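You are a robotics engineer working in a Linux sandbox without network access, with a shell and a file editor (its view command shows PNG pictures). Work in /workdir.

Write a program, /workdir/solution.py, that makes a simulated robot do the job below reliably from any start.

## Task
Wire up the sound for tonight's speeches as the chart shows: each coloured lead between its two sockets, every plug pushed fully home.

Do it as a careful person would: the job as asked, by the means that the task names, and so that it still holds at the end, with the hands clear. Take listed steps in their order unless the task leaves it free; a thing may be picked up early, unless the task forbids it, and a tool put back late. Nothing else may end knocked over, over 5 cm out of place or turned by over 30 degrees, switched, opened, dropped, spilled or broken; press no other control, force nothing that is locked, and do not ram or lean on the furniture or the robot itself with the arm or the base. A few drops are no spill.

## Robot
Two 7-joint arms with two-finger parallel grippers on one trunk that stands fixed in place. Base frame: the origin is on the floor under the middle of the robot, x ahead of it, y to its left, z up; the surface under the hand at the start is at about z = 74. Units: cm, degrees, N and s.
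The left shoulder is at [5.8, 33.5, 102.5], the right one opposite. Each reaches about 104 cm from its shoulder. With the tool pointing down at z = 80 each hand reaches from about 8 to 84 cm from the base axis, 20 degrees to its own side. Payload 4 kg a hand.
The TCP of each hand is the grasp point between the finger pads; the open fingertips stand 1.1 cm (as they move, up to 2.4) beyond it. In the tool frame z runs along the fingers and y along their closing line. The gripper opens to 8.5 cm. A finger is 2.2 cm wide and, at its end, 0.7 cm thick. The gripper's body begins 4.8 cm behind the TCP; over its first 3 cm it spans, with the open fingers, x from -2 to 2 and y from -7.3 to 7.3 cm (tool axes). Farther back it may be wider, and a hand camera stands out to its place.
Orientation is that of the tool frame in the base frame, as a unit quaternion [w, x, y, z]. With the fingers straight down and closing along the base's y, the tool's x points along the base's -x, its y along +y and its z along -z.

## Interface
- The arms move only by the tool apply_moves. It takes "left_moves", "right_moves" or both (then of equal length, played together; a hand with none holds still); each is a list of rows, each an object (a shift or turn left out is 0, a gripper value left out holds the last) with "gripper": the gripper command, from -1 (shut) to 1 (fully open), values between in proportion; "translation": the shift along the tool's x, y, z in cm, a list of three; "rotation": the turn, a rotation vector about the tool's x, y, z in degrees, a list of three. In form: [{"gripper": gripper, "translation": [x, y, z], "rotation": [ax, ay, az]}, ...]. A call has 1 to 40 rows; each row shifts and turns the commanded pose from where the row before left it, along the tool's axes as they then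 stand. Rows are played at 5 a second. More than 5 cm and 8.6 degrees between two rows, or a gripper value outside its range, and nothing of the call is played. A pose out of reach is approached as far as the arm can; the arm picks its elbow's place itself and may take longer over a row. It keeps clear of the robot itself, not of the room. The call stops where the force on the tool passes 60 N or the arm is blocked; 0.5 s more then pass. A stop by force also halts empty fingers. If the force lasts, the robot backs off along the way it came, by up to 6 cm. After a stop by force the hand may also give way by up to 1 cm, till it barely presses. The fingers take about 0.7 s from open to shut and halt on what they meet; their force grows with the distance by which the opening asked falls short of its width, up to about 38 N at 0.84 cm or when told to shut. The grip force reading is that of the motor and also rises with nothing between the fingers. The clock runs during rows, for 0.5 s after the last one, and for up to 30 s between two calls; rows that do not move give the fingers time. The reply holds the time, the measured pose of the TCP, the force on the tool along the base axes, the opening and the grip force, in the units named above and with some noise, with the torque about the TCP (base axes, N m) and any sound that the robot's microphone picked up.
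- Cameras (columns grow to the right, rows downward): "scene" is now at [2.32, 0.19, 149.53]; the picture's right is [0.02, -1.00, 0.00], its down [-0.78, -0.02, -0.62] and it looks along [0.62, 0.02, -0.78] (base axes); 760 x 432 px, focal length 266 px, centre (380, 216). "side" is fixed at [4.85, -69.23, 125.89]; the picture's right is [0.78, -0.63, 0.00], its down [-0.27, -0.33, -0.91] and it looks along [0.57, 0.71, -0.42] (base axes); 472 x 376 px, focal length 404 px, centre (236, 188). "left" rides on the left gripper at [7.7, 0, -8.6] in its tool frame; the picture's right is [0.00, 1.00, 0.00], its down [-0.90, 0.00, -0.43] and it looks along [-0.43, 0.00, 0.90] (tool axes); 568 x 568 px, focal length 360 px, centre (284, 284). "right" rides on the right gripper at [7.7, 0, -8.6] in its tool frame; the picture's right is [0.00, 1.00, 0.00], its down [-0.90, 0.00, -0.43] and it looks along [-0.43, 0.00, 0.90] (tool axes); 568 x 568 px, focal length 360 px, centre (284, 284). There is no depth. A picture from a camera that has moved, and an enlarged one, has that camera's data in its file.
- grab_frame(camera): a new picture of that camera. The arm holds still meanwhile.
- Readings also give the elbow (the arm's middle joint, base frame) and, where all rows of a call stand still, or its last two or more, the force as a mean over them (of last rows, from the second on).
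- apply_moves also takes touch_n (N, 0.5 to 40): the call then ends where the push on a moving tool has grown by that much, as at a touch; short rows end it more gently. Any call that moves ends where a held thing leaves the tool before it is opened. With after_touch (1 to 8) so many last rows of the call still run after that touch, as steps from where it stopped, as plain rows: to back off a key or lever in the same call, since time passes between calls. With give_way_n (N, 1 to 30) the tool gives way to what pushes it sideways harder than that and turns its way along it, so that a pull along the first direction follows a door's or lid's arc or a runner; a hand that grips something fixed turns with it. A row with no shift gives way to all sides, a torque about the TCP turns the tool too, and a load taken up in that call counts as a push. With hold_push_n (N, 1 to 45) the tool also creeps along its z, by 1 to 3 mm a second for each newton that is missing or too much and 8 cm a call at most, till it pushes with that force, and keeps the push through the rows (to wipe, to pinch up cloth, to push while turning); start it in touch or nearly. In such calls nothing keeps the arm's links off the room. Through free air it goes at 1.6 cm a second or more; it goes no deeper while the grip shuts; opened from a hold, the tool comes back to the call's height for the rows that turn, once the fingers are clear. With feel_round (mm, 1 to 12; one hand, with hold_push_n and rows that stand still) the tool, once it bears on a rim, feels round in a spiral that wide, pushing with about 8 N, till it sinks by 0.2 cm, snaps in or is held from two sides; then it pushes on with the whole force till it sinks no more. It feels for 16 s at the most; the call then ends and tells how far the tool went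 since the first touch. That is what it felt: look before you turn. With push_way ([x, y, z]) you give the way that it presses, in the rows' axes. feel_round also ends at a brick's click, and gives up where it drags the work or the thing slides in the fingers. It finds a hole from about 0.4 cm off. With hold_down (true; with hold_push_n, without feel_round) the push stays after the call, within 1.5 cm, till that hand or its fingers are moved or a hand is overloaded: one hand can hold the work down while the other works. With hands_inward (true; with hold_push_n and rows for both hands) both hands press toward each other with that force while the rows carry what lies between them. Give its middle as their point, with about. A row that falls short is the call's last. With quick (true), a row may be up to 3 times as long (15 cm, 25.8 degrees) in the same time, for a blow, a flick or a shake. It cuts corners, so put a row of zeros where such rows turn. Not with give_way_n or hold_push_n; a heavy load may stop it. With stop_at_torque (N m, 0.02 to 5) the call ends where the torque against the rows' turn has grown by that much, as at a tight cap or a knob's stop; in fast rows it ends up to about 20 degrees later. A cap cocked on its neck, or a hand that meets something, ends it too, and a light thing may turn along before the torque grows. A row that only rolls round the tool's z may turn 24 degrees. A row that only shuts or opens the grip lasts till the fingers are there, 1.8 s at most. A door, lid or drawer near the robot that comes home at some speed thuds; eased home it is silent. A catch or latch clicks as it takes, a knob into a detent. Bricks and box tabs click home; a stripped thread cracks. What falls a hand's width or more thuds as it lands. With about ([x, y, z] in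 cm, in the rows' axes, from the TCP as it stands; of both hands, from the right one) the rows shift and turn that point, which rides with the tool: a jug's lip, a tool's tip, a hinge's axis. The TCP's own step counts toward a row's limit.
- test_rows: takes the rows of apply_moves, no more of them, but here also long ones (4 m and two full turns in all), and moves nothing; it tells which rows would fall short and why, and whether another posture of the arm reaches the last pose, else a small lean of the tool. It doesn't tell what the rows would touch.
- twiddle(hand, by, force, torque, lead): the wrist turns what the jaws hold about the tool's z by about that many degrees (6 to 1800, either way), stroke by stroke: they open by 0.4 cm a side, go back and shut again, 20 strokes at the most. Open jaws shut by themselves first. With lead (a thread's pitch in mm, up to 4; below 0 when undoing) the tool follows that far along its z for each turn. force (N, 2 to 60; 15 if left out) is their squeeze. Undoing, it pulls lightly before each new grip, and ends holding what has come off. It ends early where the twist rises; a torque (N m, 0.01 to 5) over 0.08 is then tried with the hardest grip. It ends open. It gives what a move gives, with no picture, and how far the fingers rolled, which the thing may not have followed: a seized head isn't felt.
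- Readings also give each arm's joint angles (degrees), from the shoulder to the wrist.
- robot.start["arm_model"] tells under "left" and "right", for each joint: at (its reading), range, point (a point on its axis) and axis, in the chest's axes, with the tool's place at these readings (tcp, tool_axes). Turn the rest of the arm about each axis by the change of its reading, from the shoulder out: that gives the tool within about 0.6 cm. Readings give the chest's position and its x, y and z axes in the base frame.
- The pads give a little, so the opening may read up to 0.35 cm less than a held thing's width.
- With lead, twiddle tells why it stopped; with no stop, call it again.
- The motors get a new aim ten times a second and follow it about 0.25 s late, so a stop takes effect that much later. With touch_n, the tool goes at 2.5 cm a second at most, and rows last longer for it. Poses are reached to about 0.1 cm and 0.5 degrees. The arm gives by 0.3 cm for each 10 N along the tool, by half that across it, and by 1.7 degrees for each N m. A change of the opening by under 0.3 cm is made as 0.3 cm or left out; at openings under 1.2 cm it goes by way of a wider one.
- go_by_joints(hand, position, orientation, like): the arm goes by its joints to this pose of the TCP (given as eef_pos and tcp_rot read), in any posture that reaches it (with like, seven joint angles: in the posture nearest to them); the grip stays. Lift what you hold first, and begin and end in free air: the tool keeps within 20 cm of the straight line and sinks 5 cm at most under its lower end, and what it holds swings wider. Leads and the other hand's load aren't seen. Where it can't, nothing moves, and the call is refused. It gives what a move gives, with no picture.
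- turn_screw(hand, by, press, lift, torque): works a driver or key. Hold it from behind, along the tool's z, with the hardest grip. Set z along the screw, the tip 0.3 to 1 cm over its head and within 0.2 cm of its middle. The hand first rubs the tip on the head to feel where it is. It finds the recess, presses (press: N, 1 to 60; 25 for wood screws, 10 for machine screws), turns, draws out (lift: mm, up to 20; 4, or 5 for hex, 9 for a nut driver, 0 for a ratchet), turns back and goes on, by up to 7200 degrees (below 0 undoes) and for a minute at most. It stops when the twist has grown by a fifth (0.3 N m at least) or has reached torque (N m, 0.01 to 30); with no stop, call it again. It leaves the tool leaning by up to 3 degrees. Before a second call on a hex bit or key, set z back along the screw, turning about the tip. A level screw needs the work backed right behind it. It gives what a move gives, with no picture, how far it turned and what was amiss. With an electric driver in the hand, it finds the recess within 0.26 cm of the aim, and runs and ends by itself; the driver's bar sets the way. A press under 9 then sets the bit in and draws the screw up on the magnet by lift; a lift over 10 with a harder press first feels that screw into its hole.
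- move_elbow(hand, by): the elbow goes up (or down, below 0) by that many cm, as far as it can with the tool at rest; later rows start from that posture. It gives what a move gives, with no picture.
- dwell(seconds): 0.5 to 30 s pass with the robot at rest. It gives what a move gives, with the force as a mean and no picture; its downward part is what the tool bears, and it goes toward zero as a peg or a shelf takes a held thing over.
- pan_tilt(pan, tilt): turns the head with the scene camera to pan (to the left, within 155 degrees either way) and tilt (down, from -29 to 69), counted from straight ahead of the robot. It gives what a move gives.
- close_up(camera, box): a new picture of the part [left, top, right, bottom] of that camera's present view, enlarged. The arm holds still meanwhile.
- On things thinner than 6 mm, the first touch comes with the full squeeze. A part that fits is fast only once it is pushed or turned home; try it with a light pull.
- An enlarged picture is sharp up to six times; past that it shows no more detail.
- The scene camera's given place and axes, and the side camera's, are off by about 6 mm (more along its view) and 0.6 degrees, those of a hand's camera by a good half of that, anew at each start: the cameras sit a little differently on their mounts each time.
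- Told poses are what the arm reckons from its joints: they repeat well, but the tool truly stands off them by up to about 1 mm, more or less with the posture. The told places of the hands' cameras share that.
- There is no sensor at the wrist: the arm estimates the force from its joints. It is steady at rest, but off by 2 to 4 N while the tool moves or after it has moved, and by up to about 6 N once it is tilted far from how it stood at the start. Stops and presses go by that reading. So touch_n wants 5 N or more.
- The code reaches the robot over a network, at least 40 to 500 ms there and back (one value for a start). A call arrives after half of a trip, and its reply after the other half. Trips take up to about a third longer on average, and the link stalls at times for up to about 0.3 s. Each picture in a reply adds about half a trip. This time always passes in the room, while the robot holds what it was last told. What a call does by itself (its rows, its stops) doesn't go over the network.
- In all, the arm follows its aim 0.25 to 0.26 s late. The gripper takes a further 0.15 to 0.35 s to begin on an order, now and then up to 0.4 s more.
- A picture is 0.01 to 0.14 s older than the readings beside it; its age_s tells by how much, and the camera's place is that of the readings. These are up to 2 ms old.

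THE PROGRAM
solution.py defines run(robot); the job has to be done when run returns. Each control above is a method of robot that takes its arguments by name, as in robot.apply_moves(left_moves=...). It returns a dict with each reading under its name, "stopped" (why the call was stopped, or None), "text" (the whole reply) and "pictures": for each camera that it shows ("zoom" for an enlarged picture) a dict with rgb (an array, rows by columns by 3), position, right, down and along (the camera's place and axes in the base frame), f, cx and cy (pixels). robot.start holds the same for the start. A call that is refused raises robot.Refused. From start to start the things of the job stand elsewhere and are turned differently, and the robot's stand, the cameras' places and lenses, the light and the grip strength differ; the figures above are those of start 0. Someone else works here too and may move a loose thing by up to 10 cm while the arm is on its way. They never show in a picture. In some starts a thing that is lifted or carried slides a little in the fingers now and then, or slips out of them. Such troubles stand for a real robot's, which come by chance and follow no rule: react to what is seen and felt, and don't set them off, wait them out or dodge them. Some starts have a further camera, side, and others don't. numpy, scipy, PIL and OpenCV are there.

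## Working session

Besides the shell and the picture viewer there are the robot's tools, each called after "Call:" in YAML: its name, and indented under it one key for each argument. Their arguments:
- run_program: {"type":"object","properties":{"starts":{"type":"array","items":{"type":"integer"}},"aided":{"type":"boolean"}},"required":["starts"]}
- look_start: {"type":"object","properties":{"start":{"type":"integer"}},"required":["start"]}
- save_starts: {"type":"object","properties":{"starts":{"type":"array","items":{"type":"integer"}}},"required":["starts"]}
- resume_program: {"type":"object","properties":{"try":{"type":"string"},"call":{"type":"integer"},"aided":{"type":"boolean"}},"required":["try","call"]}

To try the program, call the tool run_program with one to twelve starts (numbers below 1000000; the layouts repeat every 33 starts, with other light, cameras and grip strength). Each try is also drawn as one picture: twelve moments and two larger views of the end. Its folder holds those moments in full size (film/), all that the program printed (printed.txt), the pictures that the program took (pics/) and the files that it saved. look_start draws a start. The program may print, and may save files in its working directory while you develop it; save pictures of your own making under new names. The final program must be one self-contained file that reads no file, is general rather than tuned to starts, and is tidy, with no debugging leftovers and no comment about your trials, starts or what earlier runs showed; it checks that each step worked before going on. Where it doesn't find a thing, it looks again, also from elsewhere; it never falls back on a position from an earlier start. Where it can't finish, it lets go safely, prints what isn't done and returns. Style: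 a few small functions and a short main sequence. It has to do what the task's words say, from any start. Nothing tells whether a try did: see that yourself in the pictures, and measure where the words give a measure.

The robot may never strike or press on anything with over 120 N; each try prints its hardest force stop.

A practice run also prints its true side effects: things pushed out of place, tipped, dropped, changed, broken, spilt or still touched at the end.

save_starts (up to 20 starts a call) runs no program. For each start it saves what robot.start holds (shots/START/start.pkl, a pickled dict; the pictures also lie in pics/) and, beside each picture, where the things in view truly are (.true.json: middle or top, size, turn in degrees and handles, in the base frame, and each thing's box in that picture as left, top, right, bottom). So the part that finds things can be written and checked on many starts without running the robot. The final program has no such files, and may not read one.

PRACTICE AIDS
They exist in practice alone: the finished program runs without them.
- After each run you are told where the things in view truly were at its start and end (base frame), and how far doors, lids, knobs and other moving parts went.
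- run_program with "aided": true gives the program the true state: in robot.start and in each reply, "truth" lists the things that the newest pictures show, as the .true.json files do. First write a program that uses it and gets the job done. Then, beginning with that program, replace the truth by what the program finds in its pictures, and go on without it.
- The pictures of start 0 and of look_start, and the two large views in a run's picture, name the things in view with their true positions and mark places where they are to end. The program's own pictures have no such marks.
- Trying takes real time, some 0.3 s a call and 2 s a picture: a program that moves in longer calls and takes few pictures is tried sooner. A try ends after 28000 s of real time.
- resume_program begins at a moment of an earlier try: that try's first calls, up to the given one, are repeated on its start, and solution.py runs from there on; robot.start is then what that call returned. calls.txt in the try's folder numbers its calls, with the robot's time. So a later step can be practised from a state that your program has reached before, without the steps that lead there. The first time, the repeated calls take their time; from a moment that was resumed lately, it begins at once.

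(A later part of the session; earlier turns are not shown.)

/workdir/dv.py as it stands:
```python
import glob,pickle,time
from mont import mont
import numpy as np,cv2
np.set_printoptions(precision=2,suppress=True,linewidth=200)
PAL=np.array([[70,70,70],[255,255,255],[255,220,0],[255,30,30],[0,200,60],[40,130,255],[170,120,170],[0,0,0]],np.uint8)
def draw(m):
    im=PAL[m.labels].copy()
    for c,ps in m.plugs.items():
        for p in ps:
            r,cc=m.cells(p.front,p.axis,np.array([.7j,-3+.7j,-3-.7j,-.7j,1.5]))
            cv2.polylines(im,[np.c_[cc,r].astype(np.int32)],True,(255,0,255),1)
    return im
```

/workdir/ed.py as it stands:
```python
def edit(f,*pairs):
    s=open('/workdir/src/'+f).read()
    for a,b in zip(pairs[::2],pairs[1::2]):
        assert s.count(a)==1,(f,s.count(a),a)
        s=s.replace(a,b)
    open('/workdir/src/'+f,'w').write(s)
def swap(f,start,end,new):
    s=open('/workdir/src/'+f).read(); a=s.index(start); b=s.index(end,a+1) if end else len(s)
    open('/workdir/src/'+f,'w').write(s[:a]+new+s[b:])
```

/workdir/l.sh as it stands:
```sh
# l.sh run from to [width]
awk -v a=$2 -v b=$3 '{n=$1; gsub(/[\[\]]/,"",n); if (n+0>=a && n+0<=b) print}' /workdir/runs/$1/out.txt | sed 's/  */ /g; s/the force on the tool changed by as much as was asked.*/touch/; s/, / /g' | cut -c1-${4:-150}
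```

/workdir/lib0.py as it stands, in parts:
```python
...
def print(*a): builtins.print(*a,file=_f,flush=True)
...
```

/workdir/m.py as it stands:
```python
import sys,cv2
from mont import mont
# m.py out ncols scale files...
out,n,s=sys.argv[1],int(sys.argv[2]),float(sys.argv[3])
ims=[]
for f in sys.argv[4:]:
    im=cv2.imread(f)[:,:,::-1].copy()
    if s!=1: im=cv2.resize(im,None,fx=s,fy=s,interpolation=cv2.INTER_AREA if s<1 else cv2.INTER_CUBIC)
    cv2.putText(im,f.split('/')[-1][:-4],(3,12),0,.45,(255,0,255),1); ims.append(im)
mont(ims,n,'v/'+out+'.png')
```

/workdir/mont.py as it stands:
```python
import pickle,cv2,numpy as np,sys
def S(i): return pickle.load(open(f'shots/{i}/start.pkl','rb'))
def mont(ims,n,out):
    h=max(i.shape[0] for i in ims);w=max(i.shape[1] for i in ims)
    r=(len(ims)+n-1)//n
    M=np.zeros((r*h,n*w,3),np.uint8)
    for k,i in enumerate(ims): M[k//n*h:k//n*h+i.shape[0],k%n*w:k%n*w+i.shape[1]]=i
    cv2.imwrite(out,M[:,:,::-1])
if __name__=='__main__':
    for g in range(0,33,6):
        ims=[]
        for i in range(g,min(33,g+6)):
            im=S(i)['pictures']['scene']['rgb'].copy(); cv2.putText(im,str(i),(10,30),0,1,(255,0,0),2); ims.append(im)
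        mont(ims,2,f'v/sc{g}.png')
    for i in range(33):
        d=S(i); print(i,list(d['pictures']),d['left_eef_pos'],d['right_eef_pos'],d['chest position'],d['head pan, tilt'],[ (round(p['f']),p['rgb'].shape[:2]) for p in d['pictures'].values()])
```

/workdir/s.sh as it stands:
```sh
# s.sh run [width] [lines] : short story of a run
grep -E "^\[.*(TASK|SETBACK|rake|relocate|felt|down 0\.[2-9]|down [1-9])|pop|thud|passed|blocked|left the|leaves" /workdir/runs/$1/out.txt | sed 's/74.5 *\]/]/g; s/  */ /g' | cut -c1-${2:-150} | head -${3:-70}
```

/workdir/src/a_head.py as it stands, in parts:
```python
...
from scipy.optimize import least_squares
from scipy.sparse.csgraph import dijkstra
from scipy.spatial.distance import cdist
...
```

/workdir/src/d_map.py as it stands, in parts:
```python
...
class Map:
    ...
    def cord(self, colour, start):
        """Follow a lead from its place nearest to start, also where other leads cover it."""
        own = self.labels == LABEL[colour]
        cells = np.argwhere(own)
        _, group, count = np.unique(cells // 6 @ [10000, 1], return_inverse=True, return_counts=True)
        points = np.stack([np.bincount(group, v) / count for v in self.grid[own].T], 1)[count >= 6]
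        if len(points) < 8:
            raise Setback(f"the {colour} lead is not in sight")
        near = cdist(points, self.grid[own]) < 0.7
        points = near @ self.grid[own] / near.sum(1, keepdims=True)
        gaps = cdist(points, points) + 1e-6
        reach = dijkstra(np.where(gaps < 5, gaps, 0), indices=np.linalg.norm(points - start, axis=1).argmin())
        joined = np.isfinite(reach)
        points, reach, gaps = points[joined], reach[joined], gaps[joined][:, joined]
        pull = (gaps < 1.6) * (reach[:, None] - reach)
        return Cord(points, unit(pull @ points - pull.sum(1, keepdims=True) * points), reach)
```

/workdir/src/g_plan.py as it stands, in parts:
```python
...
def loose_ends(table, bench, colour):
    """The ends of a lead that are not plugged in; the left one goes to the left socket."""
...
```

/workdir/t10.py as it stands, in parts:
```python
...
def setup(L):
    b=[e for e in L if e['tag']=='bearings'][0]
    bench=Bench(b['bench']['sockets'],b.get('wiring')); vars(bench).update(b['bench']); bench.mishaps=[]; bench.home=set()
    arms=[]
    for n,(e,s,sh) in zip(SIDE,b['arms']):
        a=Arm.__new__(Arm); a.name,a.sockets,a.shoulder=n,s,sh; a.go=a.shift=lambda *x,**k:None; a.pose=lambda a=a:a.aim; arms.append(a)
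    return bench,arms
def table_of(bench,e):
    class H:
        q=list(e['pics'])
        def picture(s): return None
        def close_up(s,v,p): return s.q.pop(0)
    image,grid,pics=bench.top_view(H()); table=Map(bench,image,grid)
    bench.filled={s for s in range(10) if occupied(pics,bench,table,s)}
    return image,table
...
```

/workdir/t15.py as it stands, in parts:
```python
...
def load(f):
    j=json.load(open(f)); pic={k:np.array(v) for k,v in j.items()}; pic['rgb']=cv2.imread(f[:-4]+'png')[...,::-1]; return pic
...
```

View /workdir/v/a.png

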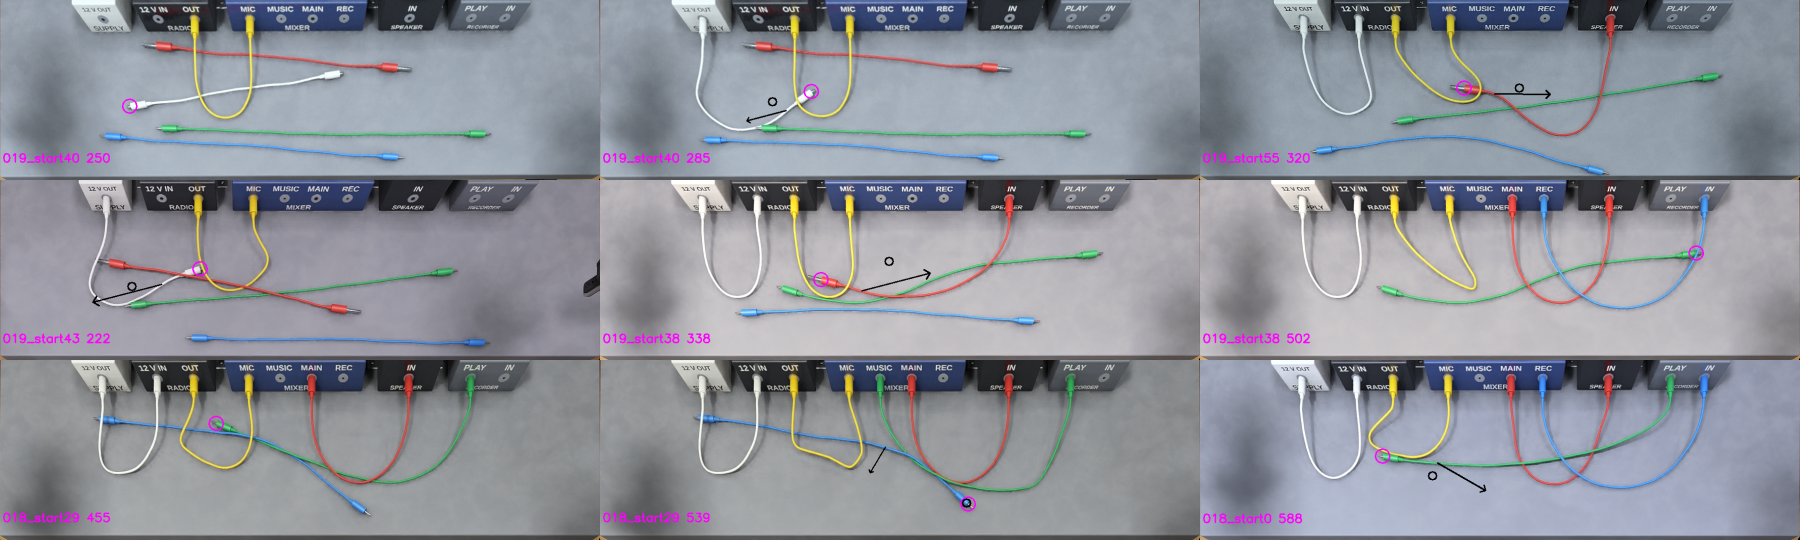

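```bash
cd /workdir && cat > t14.py <<'E'
from t10 import *
L=pickle.load(open('runs/018_start29/log.pkl','rb')); bench,arms=setup(L)
e=[e for e in L if e['tag']=='survey' and e['n']==455][0]
im,t=table_of(bench,e); end=loose_ends(t,bench,'green')[0]
c=t.cord('green',end.plug.front); o=np.argsort(c.distance)[:22]; print(c.points[o,:2].T)
y=t.cord('yellow',bench.sockets[3]); print(cdist(c.points[o],y.points).min(1))
E
python3 t14.py
```

```text
[[62.5 62.5 62.7 62.1 62.1 62.4 61.8 62.  62.2 61.6 61.9 61.5 61.2 61.9 61.4 61.2 61.7 61.4 61.1 61.2 61.  60.8]
 [19.1 18.9 18.9 19.1 18.8 18.4 18.7 18.3 17.8 18.2 17.7 17.7 17.6 17.1 17.1 17.1 16.7 16.5 16.5 16.1 15.9 15.3]]
[5.9 6.1 5.9 6.  6.2 5.9 6.2 5.8 5.3 5.7 5.3 5.2 5.2 4.7 4.6 4.6 4.3 4.1 4.  3.6 3.5 2.9]
```

```bash
cd /workdir && cat >> t14.py <<'E'
o=np.argsort(c.distance)[22:40]; print(len(c.points),c.points[o,:2].T,cdist(c.points[o],y.points).min(1))
COL=np.array([[90,90,90],[255,255,255],[255,220,0],[255,0,0],[0,200,0],[0,120,255],[255,0,255],[0,0,0]],np.uint8)
mont([cv2.resize(x[90:260,380:680],None,fx=3,fy=3) for x in (np.clip(im,0,255).astype(np.uint8),COL[t.labels])],2,'v/a.png')
E
python3 t14.py | tail -3
```

```text
[5.9 6.1 5.9 6.  6.2 5.9 6.2 5.8 5.3 5.7 5.3 5.2 5.2 4.7 4.6 4.6 4.3 4.1 4.  3.6 3.5 2.9]
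150 [[60.7 59.1 58.9 58.7 58.6 58.4 58.2 58.1 58.  57.9 57.7 57.6 57.5 57.4 57.2 56.9 56.8 56.7]
 [14.9 11.6 11.1 10.5 10.3  9.8  9.3  9.1  8.8  8.6  8.1  7.9  7.6  7.4  6.9  6.4  6.2  5.7]] [2.5 1.1 1.6 2.2 2.3 2.9 3.4 3.6 3.9 4.2 4.7 4.9 5.3 5.4 6.  6.5 6.7 7.3]
```

View /workdir/v/a.png

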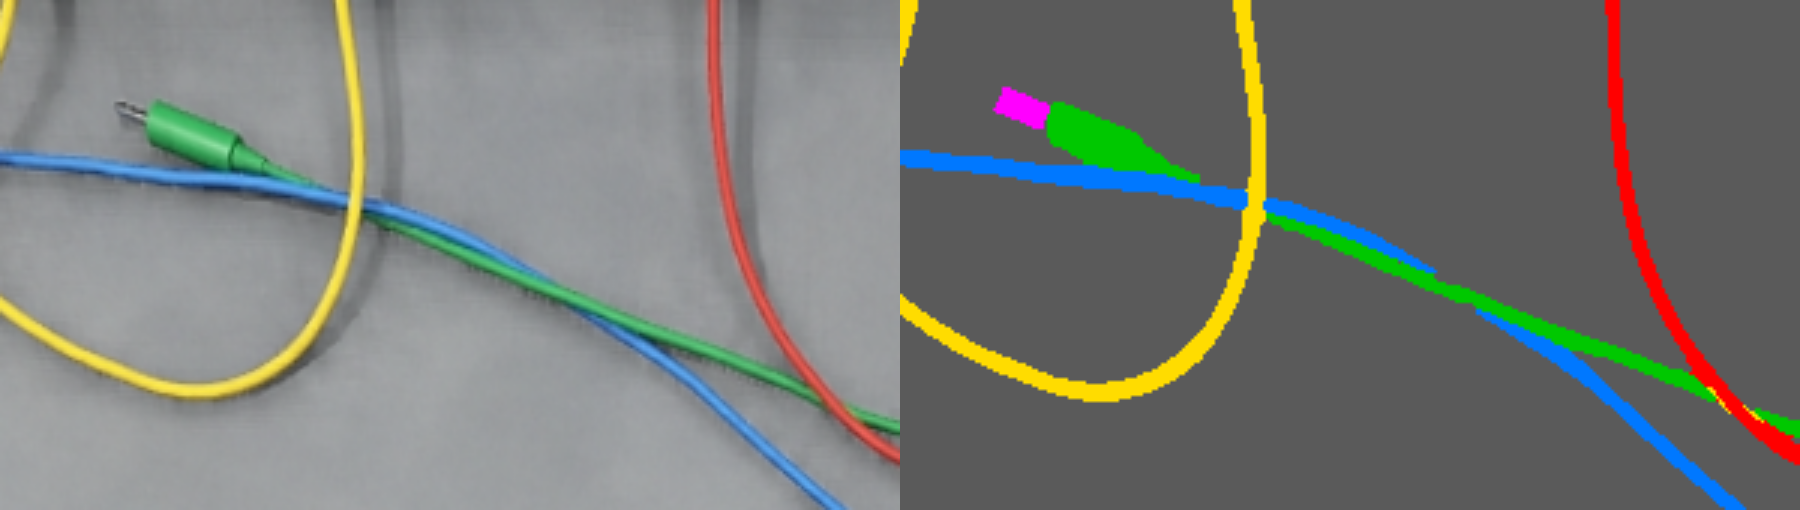

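```bash
cd /workdir && python3 - <<'E'
from ed import *
edit('a_head.py','import dijkstra','import dijkstra, minimum_spanning_tree')
edit('d_map.py','''        gaps = cdist(points, points) + 1e-6
        reach = dijkstra(np.where(gaps < 5, gaps, 0),''','''        links = minimum_spanning_tree(cdist(points, points) + 1e-6).tocoo()
        hidden = [np.linspace(points[i], points[j], int(2 * gap) + 1)[1:-1]
                  for i, j, gap in zip(links.row, links.col, links.data) if 1 < gap < 6]
        points = np.vstack([points, *hidden])
        gaps = cdist(points, points) + 1e-6
        reach = dijkstra(np.where(gaps < 1.6, gaps, 0),''')
E
python3 t10.py 018_start29:455:476:495 019_start38:338 015_start21:56 | cut -c1-120; sh b.sh
```

```text
018_start29 455 4 green True True 0.25 [11]
    free 22.12 [56.7  5.7 74.5]
    rake left [62.7 18.9 74.5] 0 8 0
018_start29 476 4 green True True 0.32 [5]
    free 28.88 [ 43.6 -14.1  74.5]
    relocate right [ 43.6 -14.1  74.5] 28.95 [ 9.9 -9.9  0. ] 8.74 [56.1  4.8 74.5]
018_start29 495 4 green True False 0.22 [0]
019_start38 338 5 red True True 0.0 [11]
    free 9.19 [48.  10.5 74.5]
    relocate left [48.  10.5 74.5] 8.44 [  3.6 -13.5   0. ] 7.97 [54.   5.1 74.5]
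015_start21 56 1 white False True 0.0 [0, 0]
    free 5.03 [35.9  7.2 74.5]
    relocate left [35.9  7.2 74.5] 5.03 [13.5  3.6  0. ] 15.25 [44.4 10.4 74.5]
```

Call:
run_program:
  starts: [34,54,56,57,58,59,60,61,63,64,39,52]
  aided: true

```text
start 34: the program ran to its end; ended at 1170 s after 650 calls; force stops 0; side effects: none; picture: runs/020_start34/film.png
truly, at the start (base frame, cm): white lead middle [60.1, 2.1, 74.3]; white plug middle [56.3, 20.4, 74.6], turned -159.0 degrees; white plug middle [56.9, -16.4, 74.6], turned -18.0 degrees; yellow lead middle [53.0, -23.8, 74.3]; yellow plug middle [53.4, -3.5, 74.7], turned 179.0 degrees; yellow plug middle [53.2, -44.1, 74.7], turned 0.0 degrees; red lead middle [61.5, -15.3, 74.4]; red plug middle [53.4, 5.2, 74.7], turned 38.0 degrees; red plug middle [59.1, -37.7, 74.7], turned 166.0 degrees; green lead middle [49.9, -1.6, 74.2]; green plug middle [49.3, 28.9, 74.6], turned 2.0 degrees; green plug middle [50.8, -32.1, 74.6], turned -179.0 degrees; blue lead middle [39.7, -5.0, 74.3]; blue plug middle [39.1, 22.5, 74.6], turned -180.0 degrees; blue plug middle [40.0, -32.5, 74.6], turned 2.0 degrees
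truly, at the end (base frame, cm): white lead middle [53.0, 21.7, 75.6]; white plug middle [63.0, 25.5, 77.2], turned 86.0 degrees; white plug middle [63.0, 15.0, 77.2], turned -89.0 degrees; yellow lead middle [52.9, 2.4, 75.6]; yellow plug middle [64.0, 8.0, 77.2], turned 88.0 degrees; yellow plug middle [64.0, -2.5, 77.2], turned -91.0 degrees; red lead middle [55.8, -29.8, 77.2]; red plug middle [64.0, -14.5, 77.2], turned 90.0 degrees; red plug middle [64.0, -33.0, 77.2], turned 90.0 degrees; green lead middle [50.4, -28.4, 75.2]; green plug middle [63.2, -8.5, 77.2], turned 90.0 degrees; green plug middle [63.2, -44.8, 77.2], turned 90.0 degrees; blue lead middle [51.0, -34.3, 75.3]; blue plug middle [63.2, -20.5, 77.2], turned -81.0 degrees; blue plug middle [63.2, -51.2, 77.2], turned 94.0 degrees
Setback: the right arm was held up.
Setback: something lies under the fingers.
All five leads are wired as the chart shows, every plug fully home.

start 54: the program ran to its end; ended at 1100 s after 659 calls; force stops 0; side effects: none; picture: runs/020_start54/film.png
truly, at the start (base frame, cm): white lead middle [41.4, 15.3, 74.5]; white plug middle [46.7, 32.6, 74.6], turned -4.0 degrees; white plug middle [27.5, 6.9, 73.1], turned 158.0 degrees; yellow lead middle [47.4, -6.3, 74.5]; yellow plug middle [37.5, 9.8, 75.3], turned -61.0 degrees; yellow plug middle [43.2, -23.3, 75.1], turned 74.0 degrees; red lead middle [47.8, 7.2, 74.5]; red plug middle [50.1, 29.8, 74.7], turned -6.0 degrees; red plug middle [36.3, -11.3, 74.7], turned 127.0 degrees; green lead middle [45.3, -8.4, 74.2]; green plug middle [41.7, 21.9, 74.6], turned 7.0 degrees; green plug middle [49.1, -38.7, 74.6], turned -174.0 degrees; blue lead middle [39.4, 0.8, 74.3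]; blue plug middle [35.9, 28.0, 74.6], turned -173.0 degrees; blue plug middle [42.7, -26.5, 74.6], turned 9.0 degrees
truly, at the end (base frame, cm): white lead middle [47.8, 40.2, 75.8]; white plug middle [58.0, 45.5, 77.2], turned 89.0 degrees; white plug middle [58.0, 35.0, 77.2], turned 90.0 degrees; yellow lead middle [48.1, 21.0, 76.0]; yellow plug middle [58.9, 28.0, 77.2], turned -90.0 degrees; yellow plug middle [59.0, 17.5, 77.2], turned -90.0 degrees; red lead middle [46.9, -3.5, 75.6]; red plug middle [59.0, 5.5, 77.2], turned 90.0 degrees; red plug middle [59.0, -13.0, 77.2], turned 90.0 degrees; green lead middle [44.8, -6.0, 75.1]; green plug middle [58.2, 11.5, 77.2], turned 83.0 degrees; green plug middle [58.2, -24.8, 77.2], turned -61.0 degrees; blue lead middle [45.7, -16.4, 75.4]; blue plug middle [58.2, -0.5, 77.2], turned -89.0 degrees; blue plug middle [58.2, -31.2, 77.2], turned 96.0 degrees
All five leads are wired as the chart shows, every plug fully home.

start 56: the program ran to its end; ended at 1104 s after 701 calls; force stops 0; side effects: none; picture: runs/020_start56/film.png
truly, at the start (base frame, cm): white lead middle [51.3, 21.8, 74.3]; white plug middle [50.3, 41.1, 74.6], turned -178.0 degrees; white plug middle [52.1, 2.6, 74.6], turned 3.0 degrees; yellow lead middle [50.3, -5.3, 74.3]; yellow plug middle [50.9, 15.0, 74.7], turned 179.0 degrees; yellow plug middle [50.0, -25.6, 74.7], turned 1.0 degrees; red lead middle [46.3, 8.3, 74.4]; red plug middle [45.4, 31.1, 74.7], turned 170.0 degrees; red plug middle [53.3, -13.8, 74.7], turned 21.0 degrees; green lead middle [46.4, -6.5, 74.3]; green plug middle [50.1, 23.5, 74.6], turned -7.0 degrees; green plug middle [45.5, -36.8, 74.6], turned 174.0 degrees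; blue lead middle [43.1, 13.9, 74.3]; blue plug middle [42.8, 41.4, 74.6], turned 180.0 degrees; blue plug middle [43.1, -13.6, 74.6], turned 1.0 degrees
truly, at the end (base frame, cm): white lead middle [47.8, 34.7, 75.6]; white plug middle [58.0, 40.5, 77.2], turned -84.0 degrees; white plug middle [58.0, 30.0, 77.2], turned -92.0 degrees; yellow lead middle [49.3, 14.4, 75.8]; yellow plug middle [59.0, 23.0, 77.2], turned 89.0 degrees; yellow plug middle [59.0, 12.5, 77.2], turned -90.0 degrees; red lead middle [47.3, -10.6, 75.4]; red plug middle [59.0, 0.5, 77.2], turned -90.0 degrees; red plug middle [59.0, -18.0, 77.2], turned -90.0 degrees; green lead middle [45.4, -13.5, 75.3]; green plug middle [58.2, 6.5, 77.2], turned 92.0 degrees; green plug middle [58.2, -29.8, 77.2], turned 89.0 degrees; blue lead middle [46.0, -19.0, 75.3]; blue plug middle [58.2, -5.5, 77.2], turned -90.0 degrees; blue plug middle [58.2, -36.2, 77.2], turned -91.0 degrees
Setback: something lies under the fingers.
All five leads are wired as the chart shows, every plug fully home.

start 57: the program ran to its end; ended at 1017 s after 587 calls; force stops 0; side effects: none; picture: runs/020_start57/film.png
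truly, at the start (base frame, cm): white lead middle [60.6, 12.0, 74.3]; white plug middle [59.2, 31.2, 74.6], turned -177.0 degrees; white plug middle [61.7, -7.3, 74.6], turned 4.0 degrees; yellow lead middle [58.0, -6.7, 74.3]; yellow plug middle [60.0, 13.5, 74.7], turned 176.0 degrees; yellow plug middle [57.7, -26.9, 74.7], turned -1.0 degrees; red lead middle [59.0, 0.7, 74.4]; red plug middle [54.6, 23.5, 74.7], turned -173.0 degrees; red plug middle [63.0, -22.2, 74.7], turned 11.0 degrees; green lead middle [51.4, 4.2, 74.2]; green plug middle [49.7, 34.7, 74.6], turned 4.0 degrees; green plug middle [53.3, -26.2, 74.6], turned -177.0 degrees; blue lead middle [44.6, -10.4, 74.3]; blue plug middle [45.8, 17.1, 74.6], turned 176.0 degrees; blue plug middle [43.0, -37.9, 74.6], turned -2.0 degrees
truly, at the end (base frame, cm): white lead middle [57.8, 30.2, 75.6]; white plug middle [68.0, 35.5, 77.2], turned 87.0 degrees; white plug middle [68.0, 25.0, 77.2], turned 87.0 degrees; yellow lead middle [57.9, 12.1, 75.6]; yellow plug middle [69.0, 18.0, 77.2], turned 89.0 degrees; yellow plug middle [69.0, 7.5, 77.2], turned -90.0 degrees; red lead middle [56.8, -13.0, 75.4]; red plug middle [69.0, -4.5, 77.2], turned 89.0 degrees; red plug middle [69.0, -23.0, 77.2], turned 91.0 degrees; green lead middle [54.9, -15.7, 75.1]; green plug middle [68.2, 1.5, 77.2], turned -93.0 degrees; green plug middle [68.2, -34.8, 77.2], turned -102.0 degrees; blue lead middle [55.7, -25.8, 75.4]; blue plug middle [68.2, -10.5, 77.2], turned 82.0 degrees; blue plug middle [68.2, -41.2, 77.2], turned 92.0 degrees
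All five leads are wired as the chart shows, every plug fully home.

start 58: the program ran to its end; ended at 1076 s after 656 calls; force stops 0; side effects: none; picture: runs/020_start58/film.png
truly, at the start (base frame, cm): white lead middle [60.2, 20.3, 74.3]; white plug middle [58.3, 39.4, 74.6], turned -175.0 degrees; white plug middle [62.0, 1.1, 74.6], turned 6.0 degrees; yellow lead middle [55.8, -9.0, 74.3]; yellow plug middle [56.6, 11.3, 74.7], turned 178.0 degrees; yellow plug middle [55.6, -29.3, 74.7], turned -1.0 degrees; red lead middle [60.7, 6.1, 74.4]; red plug middle [62.6, 29.2, 74.7], turned 173.0 degrees; red plug middle [61.0, -17.2, 74.7], turned 0.0 degrees; green lead middle [47.3, 0.6, 74.2]; green plug middle [50.6, 30.9, 74.6], turned -178.0 degrees; green plug middle [44.2, -29.7, 74.6], turned -5.0 degrees; blue lead middle [49.5, 12.0, 74.3]; blue plug middle [44.2, 38.9, 74.6], turned 9.0 degrees; blue plug middle [53.3, -15.2, 74.6], turned -171.0 degrees
truly, at the end (base frame, cm): white lead middle [57.9, 36.0, 75.6]; white plug middle [68.0, 40.5, 77.2], turned 84.0 degrees; white plug middle [68.0, 30.0, 77.2], turned 90.0 degrees; yellow lead middle [57.9, 17.1, 75.6]; yellow plug middle [69.0, 23.0, 77.2], turned 89.0 degrees; yellow plug middle [69.0, 12.5, 77.2], turned -90.0 degrees; red lead middle [58.1, -9.7, 75.3]; red plug middle [69.0, 0.5, 77.2], turned 89.0 degrees; red plug middle [69.0, -18.0, 77.2], turned 100.0 degrees; green lead middle [54.7, -11.8, 75.3]; green plug middle [68.2, 6.5, 77.2], turned -96.0 degrees; green plug middle [68.2, -29.8, 77.2], turned 104.0 degrees; blue lead middle [56.0, -21.0, 75.2]; blue plug middle [68.2, -5.5, 77.2], turned 86.0 degrees; blue plug middle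 [68.2, -36.2, 77.2], turned 91.0 degrees
All five leads are wired as the chart shows, every plug fully home.

start 59: the program ran to its end; ended at 1156 s after 654 calls; force stops 0; side effects: none; picture: runs/020_start59/film.png
truly, at the start (base frame, cm): white lead middle [62.9, 12.3, 74.3]; white plug middle [61.8, 31.5, 74.6], turned -177.0 degrees; white plug middle [63.9, -7.0, 74.6], turned -1.0 degrees; yellow lead middle [63.2, -8.1, 74.3]; yellow plug middle [65.1, 12.1, 74.7], turned 175.0 degrees; yellow plug middle [62.0, -28.4, 74.7], turned -4.0 degrees; red lead middle [58.0, -2.2, 74.3]; red plug middle [59.6, 21.1, 74.7], turned 175.0 degrees; red plug middle [56.1, -25.4, 74.7], turned -4.0 degrees; green lead middle [51.2, -4.0, 74.2]; green plug middle [51.6, 26.5, 74.6], turned 0.0 degrees; green plug middle [51.1, -34.5, 74.6], turned 179.0 degrees; blue lead middle [45.9, -7.6, 74.3]; blue plug middle [46.1, 19.9, 74.6], turned 179.0 degrees; blue plug middle [45.3, -35.1, 74.6], turned 0.0 degrees
truly, at the end (base frame, cm): white lead middle [57.8, 30.2, 75.6]; white plug middle [68.0, 35.5, 77.2], turned 85.0 degrees; white plug middle [68.0, 25.0, 77.2], turned -87.0 degrees; yellow lead middle [57.8, 12.6, 75.6]; yellow plug middle [69.0, 18.0, 77.2], turned 87.0 degrees; yellow plug middle [69.0, 7.5, 77.2], turned -90.0 degrees; red lead middle [57.1, -14.5, 75.5]; red plug middle [69.0, -4.5, 77.2], turned -89.0 degrees; red plug middle [69.0, -23.0, 77.2], turned 92.0 degrees; green lead middle [55.3, -18.3, 75.2]; green plug middle [68.2, 1.5, 77.2], turned -90.0 degrees; green plug middle [68.2, -34.8, 77.2], turned -115.0 degrees; blue lead middle [55.7, -24.9, 75.4]; blue plug middle [68.2, -10.5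, 77.2], turned -58.0 degrees; blue plug middle [68.2, -41.2, 77.2], turned 93.0 degrees
Setback: the left arm was held up.
All five leads are wired as the chart shows, every plug fully home.

start 60: the program ran to its end; ended at 990 s after 641 calls; force stops 0; side effects: none; picture: runs/020_start60/film.png
truly, at the start (base frame, cm): white lead middle [53.5, 1.0, 74.3]; white plug middle [51.8, 20.2, 74.6], turned -176.0 degrees; white plug middle [55.0, -18.2, 74.6], turned 5.0 degrees; yellow lead middle [51.8, -17.3, 74.3]; yellow plug middle [49.0, 2.8, 74.7], turned -175.0 degrees; yellow plug middle [55.0, -37.4, 74.7], turned 9.0 degrees; red lead middle [44.3, -0.2, 74.3]; red plug middle [45.5, 23.1, 74.7], turned 176.0 degrees; red plug middle [42.9, -23.4, 74.7], turned -3.0 degrees; green lead middle [38.7, -17.9, 74.2]; green plug middle [41.9, 12.4, 74.6], turned -5.0 degrees; green plug middle [35.9, -48.3, 74.6], turned 174.0 degrees; blue lead middle [45.2, -15.4, 74.3]; blue plug middle [49.3, 11.8, 74.6], turned 170.0 degrees; blue plug middle [40.8, -42.5, 74.6], turned -8.0 degrees
truly, at the end (base frame, cm): white lead middle [48.3, 23.9, 75.6]; white plug middle [58.0, 30.5, 77.2], turned 86.0 degrees; white plug middle [58.0, 20.0, 77.2], turned 93.0 degrees; yellow lead middle [48.0, 6.7, 75.6]; yellow plug middle [59.0, 13.0, 77.2], turned 90.0 degrees; yellow plug middle [59.0, 2.5, 77.2], turned 91.0 degrees; red lead middle [46.9, -17.6, 75.5]; red plug middle [59.0, -9.5, 77.2], turned 89.0 degrees; red plug middle [59.0, -28.0, 77.2], turned 91.0 degrees; green lead middle [44.8, -21.9, 75.2]; green plug middle [58.2, -3.5, 77.2], turned -89.0 degrees; green plug middle [58.2, -39.8, 77.2], turned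 97.0 degrees; blue lead middle [45.9, -31.7, 75.2]; blue plug middle [58.2, -15.5, 77.2], turned -89.0 degrees; blue plug middle [58.2, -46.2, 77.2], turned 97.0 degrees
Setback: the white plug does not go fully home.
All five leads are wired as the chart shows, every plug fully home.

start 61: the program ran to its end; ended at 1076 s after 613 calls; force stops 0; side effects: none; picture: runs/020_start61/film.png
truly, at the start (base frame, cm): white lead middle [46.2, 10.3, 74.5]; white plug middle [52.4, 28.5, 74.6], turned 160.0 degrees; white plug middle [42.1, -8.4, 74.6], turned -6.0 degrees; yellow lead middle [43.1, -2.2, 74.3]; yellow plug middle [42.2, 18.1, 74.7], turned -177.0 degrees; yellow plug middle [44.1, -22.5, 74.7], turned 1.0 degrees; red lead middle [51.7, 15.9, 74.3]; red plug middle [49.7, 39.2, 74.7], turned -177.0 degrees; red plug middle [53.4, -7.3, 74.7], turned 5.0 degrees; green lead middle [46.5, -0.5, 74.2]; green plug middle [47.2, 28.8, 74.6], turned -22.0 degrees; green plug middle [44.9, -30.1, 74.6], turned 164.0 degrees; blue lead middle [34.7, 0.6, 74.3]; blue plug middle [35.7, 28.1, 74.6], turned 177.0 degrees; blue plug middle [33.4, -26.9, 74.6], turned -2.0 degrees
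truly, at the end (base frame, cm): white lead middle [47.9, 35.3, 75.7]; white plug middle [58.0, 40.5, 77.2], turned 90.0 degrees; white plug middle [58.0, 30.0, 77.2], turned 90.0 degrees; yellow lead middle [47.8, 17.6, 75.6]; yellow plug middle [59.0, 23.0, 77.2], turned 89.0 degrees; yellow plug middle [59.0, 12.5, 77.2], turned 93.0 degrees; red lead middle [47.0, -7.8, 75.5]; red plug middle [59.0, 0.5, 77.2], turned 89.0 degrees; red plug middle [59.0, -18.0, 77.2], turned 100.0 degrees; green lead middle [45.4, -13.7, 75.2]; green plug middle [58.2, 6.5, 77.2], turned 93.0 degrees; green plug middle [58.2, -29.8, 77.2], turned -95.0 degrees; blue lead middle [45.9, -19.4, 75.3]; blue plug middle [58.2, -5.5, 77.2], turned -68.0 degrees; blue plug middle [58.2, -36.2, 77.2], turned 94.0 degrees
All five leads are wired as the chart shows, every plug fully home.

start 63: the program ran to its end; ended at 1128 s after 588 calls; force stops 0; side effects: none; picture: runs/020_start63/film.png
truly, at the start (base frame, cm): white lead middle [61.3, 12.8, 74.3]; white plug middle [57.2, 31.6, 74.6], turned -161.0 degrees; white plug middle [65.1, -6.1, 74.6], turned 12.0 degrees; yellow lead middle [59.2, -0.2, 74.5]; yellow plug middle [54.3, 19.5, 74.7], turned 16.0 degrees; yellow plug middle [62.3, -20.2, 74.7], turned -171.0 degrees; red lead middle [51.6, 15.2, 74.3]; red plug middle [51.8, 38.5, 74.7], turned 179.0 degrees; red plug middle [51.2, -8.1, 74.7], turned 0.0 degrees; green lead middle [57.4, 10.5, 74.2]; green plug middle [58.8, 40.9, 74.6], turned -2.0 degrees; green plug middle [56.3, -20.0, 74.6], turned 177.0 degrees; blue lead middle [43.4, 15.3, 74.3]; blue plug middle [43.2, 42.8, 74.6], turned 180.0 degrees; blue plug middle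 [43.3, -12.2, 74.6], turned 1.0 degrees
truly, at the end (base frame, cm): white lead middle [58.0, 36.4, 75.7]; white plug middle [68.0, 40.5, 77.2], turned 87.0 degrees; white plug middle [68.0, 30.0, 77.3], turned -81.0 degrees; yellow lead middle [57.8, 17.6, 75.8]; yellow plug middle [69.0, 23.0, 77.2], turned -90.0 degrees; yellow plug middle [69.0, 12.5, 77.2], turned -90.0 degrees; red lead middle [57.0, -7.6, 75.8]; red plug middle [69.0, 0.5, 77.2], turned 90.0 degrees; red plug middle [69.0, -18.0, 77.2], turned 90.0 degrees; green lead middle [55.3, -13.8, 75.2]; green plug middle [68.2, 6.5, 77.2], turned -93.0 degrees; green plug middle [68.2, -29.8, 77.2], turned -98.0 degrees; blue lead middle [55.8, -19.4, 75.4]; blue plug middle [68.2, -5.5, 77.2], turned 85.0 degrees; blue plug middle [68.2, -36.2, 77.2], turned 93.0 degrees
All five leads are wired as the chart shows, every plug fully home.

start 64: the program ran to its end; ended at 935 s after 557 calls; force stops 0; side effects: none; picture: runs/020_start64/film.png
truly, at the start (base frame, cm): white lead middle [59.6, 18.5, 74.3]; white plug middle [59.1, 37.7, 74.6], turned 2.0 degrees; white plug middle [59.1, -0.8, 74.6], turned 176.0 degrees; yellow lead middle [55.8, -2.7, 74.3]; yellow plug middle [56.8, 17.6, 74.7], turned 177.0 degrees; yellow plug middle [55.3, -23.0, 74.7], turned -2.0 degrees; red lead middle [55.0, 14.6, 74.3]; red plug middle [55.3, 37.9, 74.7], turned 179.0 degrees; red plug middle [54.5, -8.7, 74.7], turned 0.0 degrees; green lead middle [60.2, -5.7, 74.2]; green plug middle [65.9, 24.3, 74.6], turned -10.0 degrees; green plug middle [54.6, -35.7, 74.6], turned 169.0 degrees; blue lead middle [51.4, 12.6, 74.3]; blue plug middle [51.2, 40.1, 74.6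], turned 180.0 degrees; blue plug middle [51.3, -14.9, 74.6], turned 1.0 degrees
truly, at the end (base frame, cm): white lead middle [58.2, 38.6, 75.6]; white plug middle [68.0, 45.5, 77.2], turned -88.0 degrees; white plug middle [67.9, 34.9, 77.2], turned -88.0 degrees; yellow lead middle [57.9, 22.3, 75.6]; yellow plug middle [69.0, 28.0, 77.2], turned 85.0 degrees; yellow plug middle [69.0, 17.5, 77.2], turned -92.0 degrees; red lead middle [56.9, -2.5, 75.5]; red plug middle [69.0, 5.5, 77.2], turned -87.0 degrees; red plug middle [69.0, -13.0, 77.2], turned 92.0 degrees; green lead middle [55.4, -8.8, 75.2]; green plug middle [68.2, 11.5, 77.2], turned -105.0 degrees; green plug middle [68.2, -24.8, 77.2], turned -98.0 degrees; blue lead middle [55.8, -14.6, 75.3]; blue plug middle [68.2, -0.5, 77.2], turned -87.0 degrees; blue plug middle [68.2, -31.2, 77.2], turned 93.0 degrees
All five leads are wired as the chart shows, every plug fully home.

start 39: the program ran to its end; ended at 281 s after 172 calls; force stops 0; side effects: sd blue a on the floor; sd blue b on the floor; picture: runs/020_start39/film.png
truly, at the start (base frame, cm): white lead middle [53.7, 18.2, 74.3]; white plug middle [51.6, 37.4, 74.6], turned -175.0 degrees; white plug middle [55.5, -1.0, 74.6], turned 5.0 degrees; yellow lead middle [50.3, -3.0, 74.3]; yellow plug middle [46.6, 16.7, 74.7], turned 180.0 degrees; yellow plug middle [54.7, -22.7, 74.7], turned 4.0 degrees; red lead middle [47.3, 9.7, 74.4]; red plug middle [47.1, 33.0, 74.7], turned 1.0 degrees; red plug middle [47.0, -13.6, 74.7], turned -178.0 degrees; green lead middle [54.3, -5.4, 74.5]; green plug middle [58.8, 24.6, 74.6], turned -2.0 degrees; green plug middle [53.5, -35.5, 74.6], turned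 -176.0 degrees; blue lead middle [38.6, 2.9, 74.3]; blue plug middle [43.8, 29.9, 74.6], turned 168.0 degrees; blue plug middle [33.0, -24.1, 74.6], turned -11.0 degrees
truly, at the end (base frame, cm): white lead middle [41.2, 30.4, 75.0]; white plug middle [58.0, 35.5, 77.2], turned 91.0 degrees; white plug middle [35.1, 16.2, 74.6], turned 21.0 degrees; yellow lead middle [50.2, -3.1, 74.3]; yellow plug middle [46.2, 16.7, 74.7], turned 4.0 degrees; yellow plug middle [54.5, -22.7, 74.7], turned -177.0 degrees; red lead middle [47.0, 9.7, 74.4]; red plug middle [47.3, 33.0, 74.7], turned -9.0 degrees; red plug middle [47.2, -13.6, 74.7], turned -174.0 degrees; green lead middle [41.6, -0.6, 74.6]; green plug middle [37.5, 26.3, 74.6], turned -34.0 degrees; green plug middle [51.2, -28.6, 74.6], turned -171.0 degrees; blue lead middle [29.3, 55.9, 0.3]; blue plug middle [12.7, 35.6, 0.6], turned 134.0 degrees; blue plug middle [29.0, 76.8, 0.6], turned 54.0 degrees
Setback: the blue lead is not in sight.
Setback: the blue lead is not in sight.
Setback: the blue lead is not in sight.
Setback: the blue lead is not in sight.
Setback: the blue lead is not in sight.
Setback: the blue lead is not in sight.
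Setback: the blue lead is not in sight.
Setback: the blue lead is not in sight.
Setback: the blue lead is not in sight.
Setback: the blue lead is not in sight.
Setback: the blue lead is not in sight.
Setback: the blue lead is not in sight.
Not done: these leads are not wired: blue, green, red, white, yellow.

start 52: the program ran to its end; ended at 1072 s after 674 calls; force stops 0; side effects: none; picture: runs/020_start52/film.png
truly, at the start (base frame, cm): white lead middle [63.4, 9.8, 74.3]; white plug middle [64.4, 29.0, 74.6], turned 171.0 degrees; white plug middle [63.9, -9.4, 74.6], turned -2.0 degrees; yellow lead middle [62.4, -7.1, 74.4]; yellow plug middle [67.0, 12.6, 74.7], turned 169.0 degrees; yellow plug middle [58.7, -27.0, 74.7], turned -8.0 degrees; red lead middle [60.7, 6.7, 74.5]; red plug middle [59.3, 29.8, 74.7], turned -177.0 degrees; red plug middle [66.9, -15.2, 74.8], turned 14.0 degrees; green lead middle [48.2, -12.6, 74.2]; green plug middle [47.9, 17.9, 74.6], turned 1.0 degrees; green plug middle [48.8, -43.1, 74.6], turned -180.0 degrees; blue lead middle [55.4, -10.3, 74.3]; blue plug middle [58.0, 17.0, 74.6], turned -4.0 degrees; blue plug middle [51.9, -37.6, 74.6], turned 173.0 degrees
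truly, at the end (base frame, cm): white lead middle [58.5, 32.6, 75.7]; white plug middle [68.0, 35.5, 77.2], turned -91.0 degrees; white plug middle [68.0, 25.0, 77.2], turned -90.0 degrees; yellow lead middle [58.0, 11.8, 75.6]; yellow plug middle [69.0, 18.0, 77.2], turned 90.0 degrees; yellow plug middle [69.0, 7.5, 77.2], turned 91.0 degrees; red lead middle [56.9, -13.5, 75.5]; red plug middle [69.0, -4.5, 77.2], turned 67.0 degrees; red plug middle [69.0, -23.0, 77.2], turned 91.0 degrees; green lead middle [54.8, -16.9, 75.3]; green plug middle [68.2, 1.5, 77.2], turned -109.0 degrees; green plug middle [68.2, -34.8, 77.2], turned 91.0 degrees; blue lead middle [55.6, -25.9, 75.4]; blue plug middle [68.2, -10.5, 77.2], turned -91.0 degrees; blue plug middle [68.2, -41.2, 77.2], turned -89.0 degrees
All five leads are wired as the chart shows, every plug fully home.
```

```bash
cd /workdir; sh s.sh 020_start39 130 12; grep -h "carry" runs/020_start39/out.txt; python3 m.py a 2 0.75 $(ls runs/020_start39/0*top.jpg | head -4); for s in 34 59 60; do echo == $s; grep -B3 SETBACK runs/020_start$s/out.txt | sed 's/  */ /g; s/ J [-0-9 ]*/ /; s/the force on the tool changed by as much as was asked.*/touch/' | cut -c1-140; done; for r in runs/020*; do echo -n "$(grep -c 'heard: snap' $r/out.txt) "; done
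```

```text
[70] TASK 8 green [ 53.83 -37.28 ] -84.08 True None True 0
[70] rake right [ 53.43 -33.09 ] 0 8 0
[82] TASK 0 white [51.64 39.31 ] 94.92 True left False 0
[105] felt [ 0.74 0.04 -0.01] [([57.8, 35.5, 77.2], 96.0, 89), ([52.8, 11.9, 74.6], 34.0, 90)]
[120] TASK 1 white [53.97 10.57 ] -56.08 True left False 0
[127] down 0.27
[129] relocate left [52.78 12.1 ] 1.93 [-17.39 4.66 0. ] 12.22 [36.59 15.23 ]
 133 t243.7 l 8r touch_n=6 [35.24, 17.04, 76.87] y-57.1 t7.9 F [0.3, 1.4, 2.5] g 1.25 J -8 42 -45 133 -105 -25 -42 STOP 8 (left ha
[139] SETBACK the blue lead is not in sight
[142] SETBACK the blue lead is not in sight
[145] SETBACK the blue lead is not in sight
[148] SETBACK the blue lead is not in sight
[93] carry 1.44 12 7
== 34
[481] carry -14.71 35.27 14
 482 t882.5 r 11r touch_n=10 [51.83, -37.15, 81.96] y-63.8 t7.4 F [3.5, 2.4, -1.8] g 1.2 STOP 4 (right hand): touch
 483 t884.5 r 8r touch_n=10 [52.79, -38.06, 82.12] y-47.7 t7.4 F [1.7, 1.7, -0.4] g 1.24 STOP 3 (right hand): touch
[483] SETBACK the right arm was held up
--
 498 t915.5 r 9r touch_n=6 [53.58, -36.33, 76.92] y79.4 t-0.1 F [3.1, 1.1, 1.4] g 1.63 STOP 9 (right hand): touch
[498] down 0.47
 499 t916.5 r 1r [53.5, -36.39, 76.97] y79.3 t-0.2 F [2.6, 0.9, 0.4] g 1.63 
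[499] SETBACK something lies under the fingers
== 59
[228] SURVEY [0, 1, 2]
[228] TASK 3 yellow [ 59.25 -14.51 74.5 ] -66.03 True left False 0
 229 t438.1 l 19r [59.64, -15.38, 85.86] y-65.5 t0.2 F [-0.1, 0.6, -0.1] g 6.01 
[229] SETBACK the left arm was held up
== 60
 122 t193.3 l 7r touch_n=10 [56.67, 30.45, 78.45] y-0.3 t8.1 F [0.1, 0.4, 0.3] g 3.18 
 123 t194.7 l 1r [56.69, 30.51, 78.45] y-0.1 t8.1 F [0.2, 2.1, 0.2] g 1.18 
 124 t198.7 l 17r touch_n=40 [51.66, 30.5, 78.43] y-0.3 t8.1 F [1.2, 0.3, -0.3] g 1.18 
[124] SETBACK the white plug does not go fully home
10 1 10 10 10 10 10 10 10 10 10 10 
```

View /workdir/v/a.png

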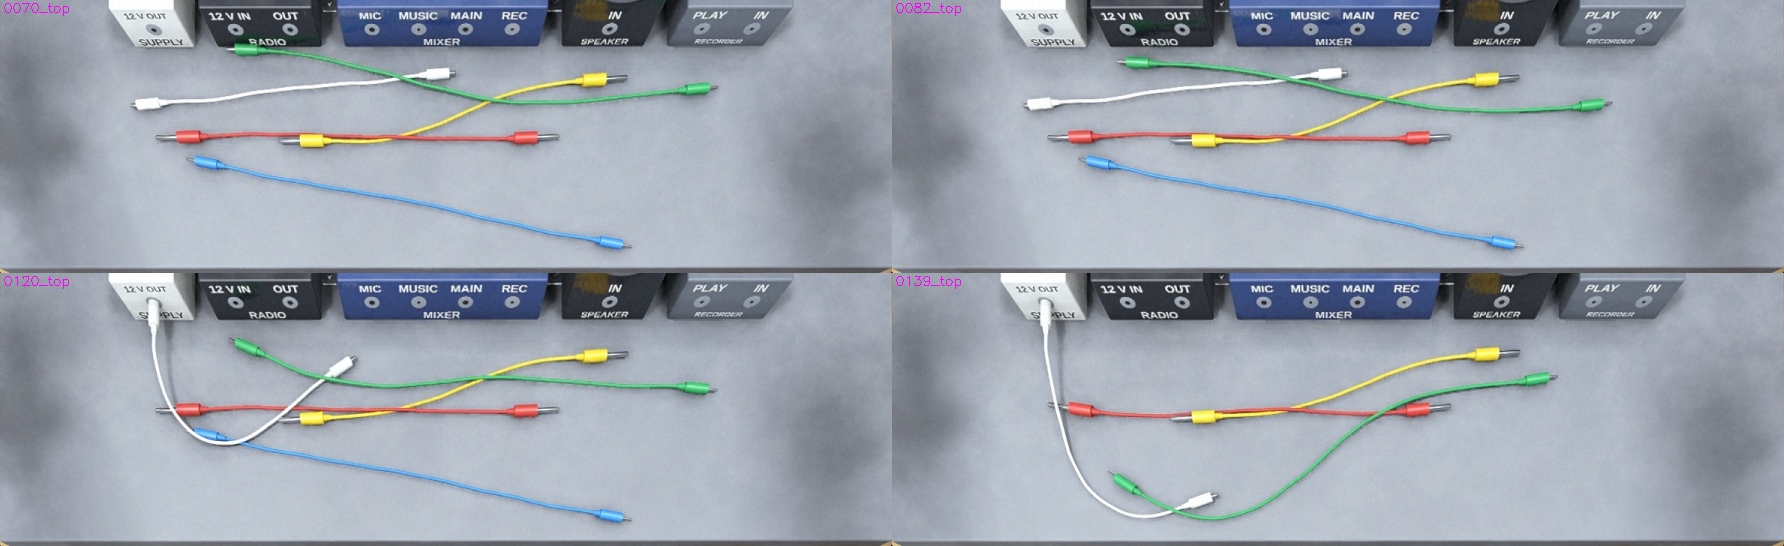

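```bash
cd /workdir && sh l.sh 020_start39 122 139 170; ls runs/020_start39/film; ls runs/020_start39/pics | grep png | tail -45 | head -12; grep -n "" runs/020_start39/calls.txt | sed -n 133,140p | cut -c1-150
```

```text
[123] pick [52.91 11.89 74.6 ] -57.0 0.01 0.08 [([58.0 35.5 77.2] 97.0 89) ([52.8 11.9 74.6] 35.0 90)]
 124 t221.8 l 2r [52.68 12.3 82.54] y-57.2 t8.0 F [-0.1 -0.9 0.2] g 1.75 J -12 53 -58 97 -128 -53 -6 
 125 t224.3 l 5r touch_n=8 [52.66 12.37 78.24] y-57.2 t8.0 F [-0.5 1.5 0.9] g 1.75 J -11 57 -55 99 -123 -48 -10 
 126 t225.2 l 1r [52.67 12.36 78.42] y-57.1 t7.9 F [0.7 1.6 -0.9] g 1.75 J -11 56 -55 99 -123 -48 -10 
 127 t227.8 l 9r touch_n=6 [52.61 12.38 76.85] y-57.1 t7.9 F [0.2 0.4 2.7] g 1.79 J -10 58 -53 99 -122 -47 -11 STOP 9 (left hand): touch
[127] down 0.27
 128 t228.8 l 1r [52.61 12.39 76.88] y-57.1 t7.9 F [0.2 0.0 1.7] g 1.75 J -10 58 -53 99 -122 -47 -11 
 129 t230.3 l 1r [52.61 12.37 76.93] y-57.1 t7.9 F [0.3 -0.3 1.4] g 1.25 J -10 58 -53 99 -122 -47 -11 
[129] relocate left [52.78 12.1 74.5 ] 1.93 [-17.39 4.66 0. ] 12.22 [36.59 15.23 74.5 ]
 130 t234.1 l 2r touch_n=10 [48.65 18.01 79.43] y-57.1 t8.0 F [1.4 0.6 -0.9] g 1.25 J -19 51 -56 110 -123 -44 -10 
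 131 t240.3 l 4r touch_n=10 [35.22 17.03 79.34] y-57.2 t8.0 F [2.0 -0.5 -1.2] g 1.25 J -12 40 -52 132 -114 -29 -34 
 132 t241.2 l 1r touch_n=8 [35.24 17.04 79.33] y-57.1 t7.9 F [1.6 -0.1 -1.8] g 1.25 J -12 40 -52 132 -114 -29 -34 
 133 t243.7 l 8r touch_n=6 [35.24 17.04 76.87] y-57.1 t7.9 F [0.3 1.4 2.5] g 1.25 J -8 42 -45 133 -105 -25 -42 STOP 8 (left hand): touch
 134 t245.0 l 1r [35.24 17.04 76.87] y-57.1 t7.9 F [0.6 1.3 1.8] g 2.58 J -8 42 -45 133 -105 -25 -42 
 135 t251.8 l 4r touch_n=8 [35.17 17.06 92.08] y-57.1 t7.9 F [0.0 -0.1 -2.6] g 2.58 J -34 32 -82 122 -141 -51 -12 
 136 t255.3 l 10r [37.92 54.84 94.1] y0.1 t0.3 F [1.3 0.3 0.5] g 2.58 J -82 37 -74 105 -141 -68 -5 
[139] SURVEY [0]
[139] SETBACK the blue lead is not in sight
00_0s.png
01_40s.png
02_62s.png
03_91s.png
04_117s.png
05_134s.png
06_162s.png
07_210s.png
08_255s.png
09_264s.png
10_273s.png
11_281s.png
104_left.png
118_left.png
119_zoom.png
137_left.png
138_zoom.png
142_scene.png
143_zoom.png
144_zoom.png
147_left.png
164_scene.png
165_zoom.png
166_zoom.png
133:133 243.7 s apply_moves
134:134 245.0 s apply_moves
135:135 251.8 s apply_moves
136:136 255.3 s apply_moves
137:137 255.6 s grab_frame
138:138 256.0 s close_up
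139:139 256.4 s close_up
140:140 257.7 s grab_frame
```

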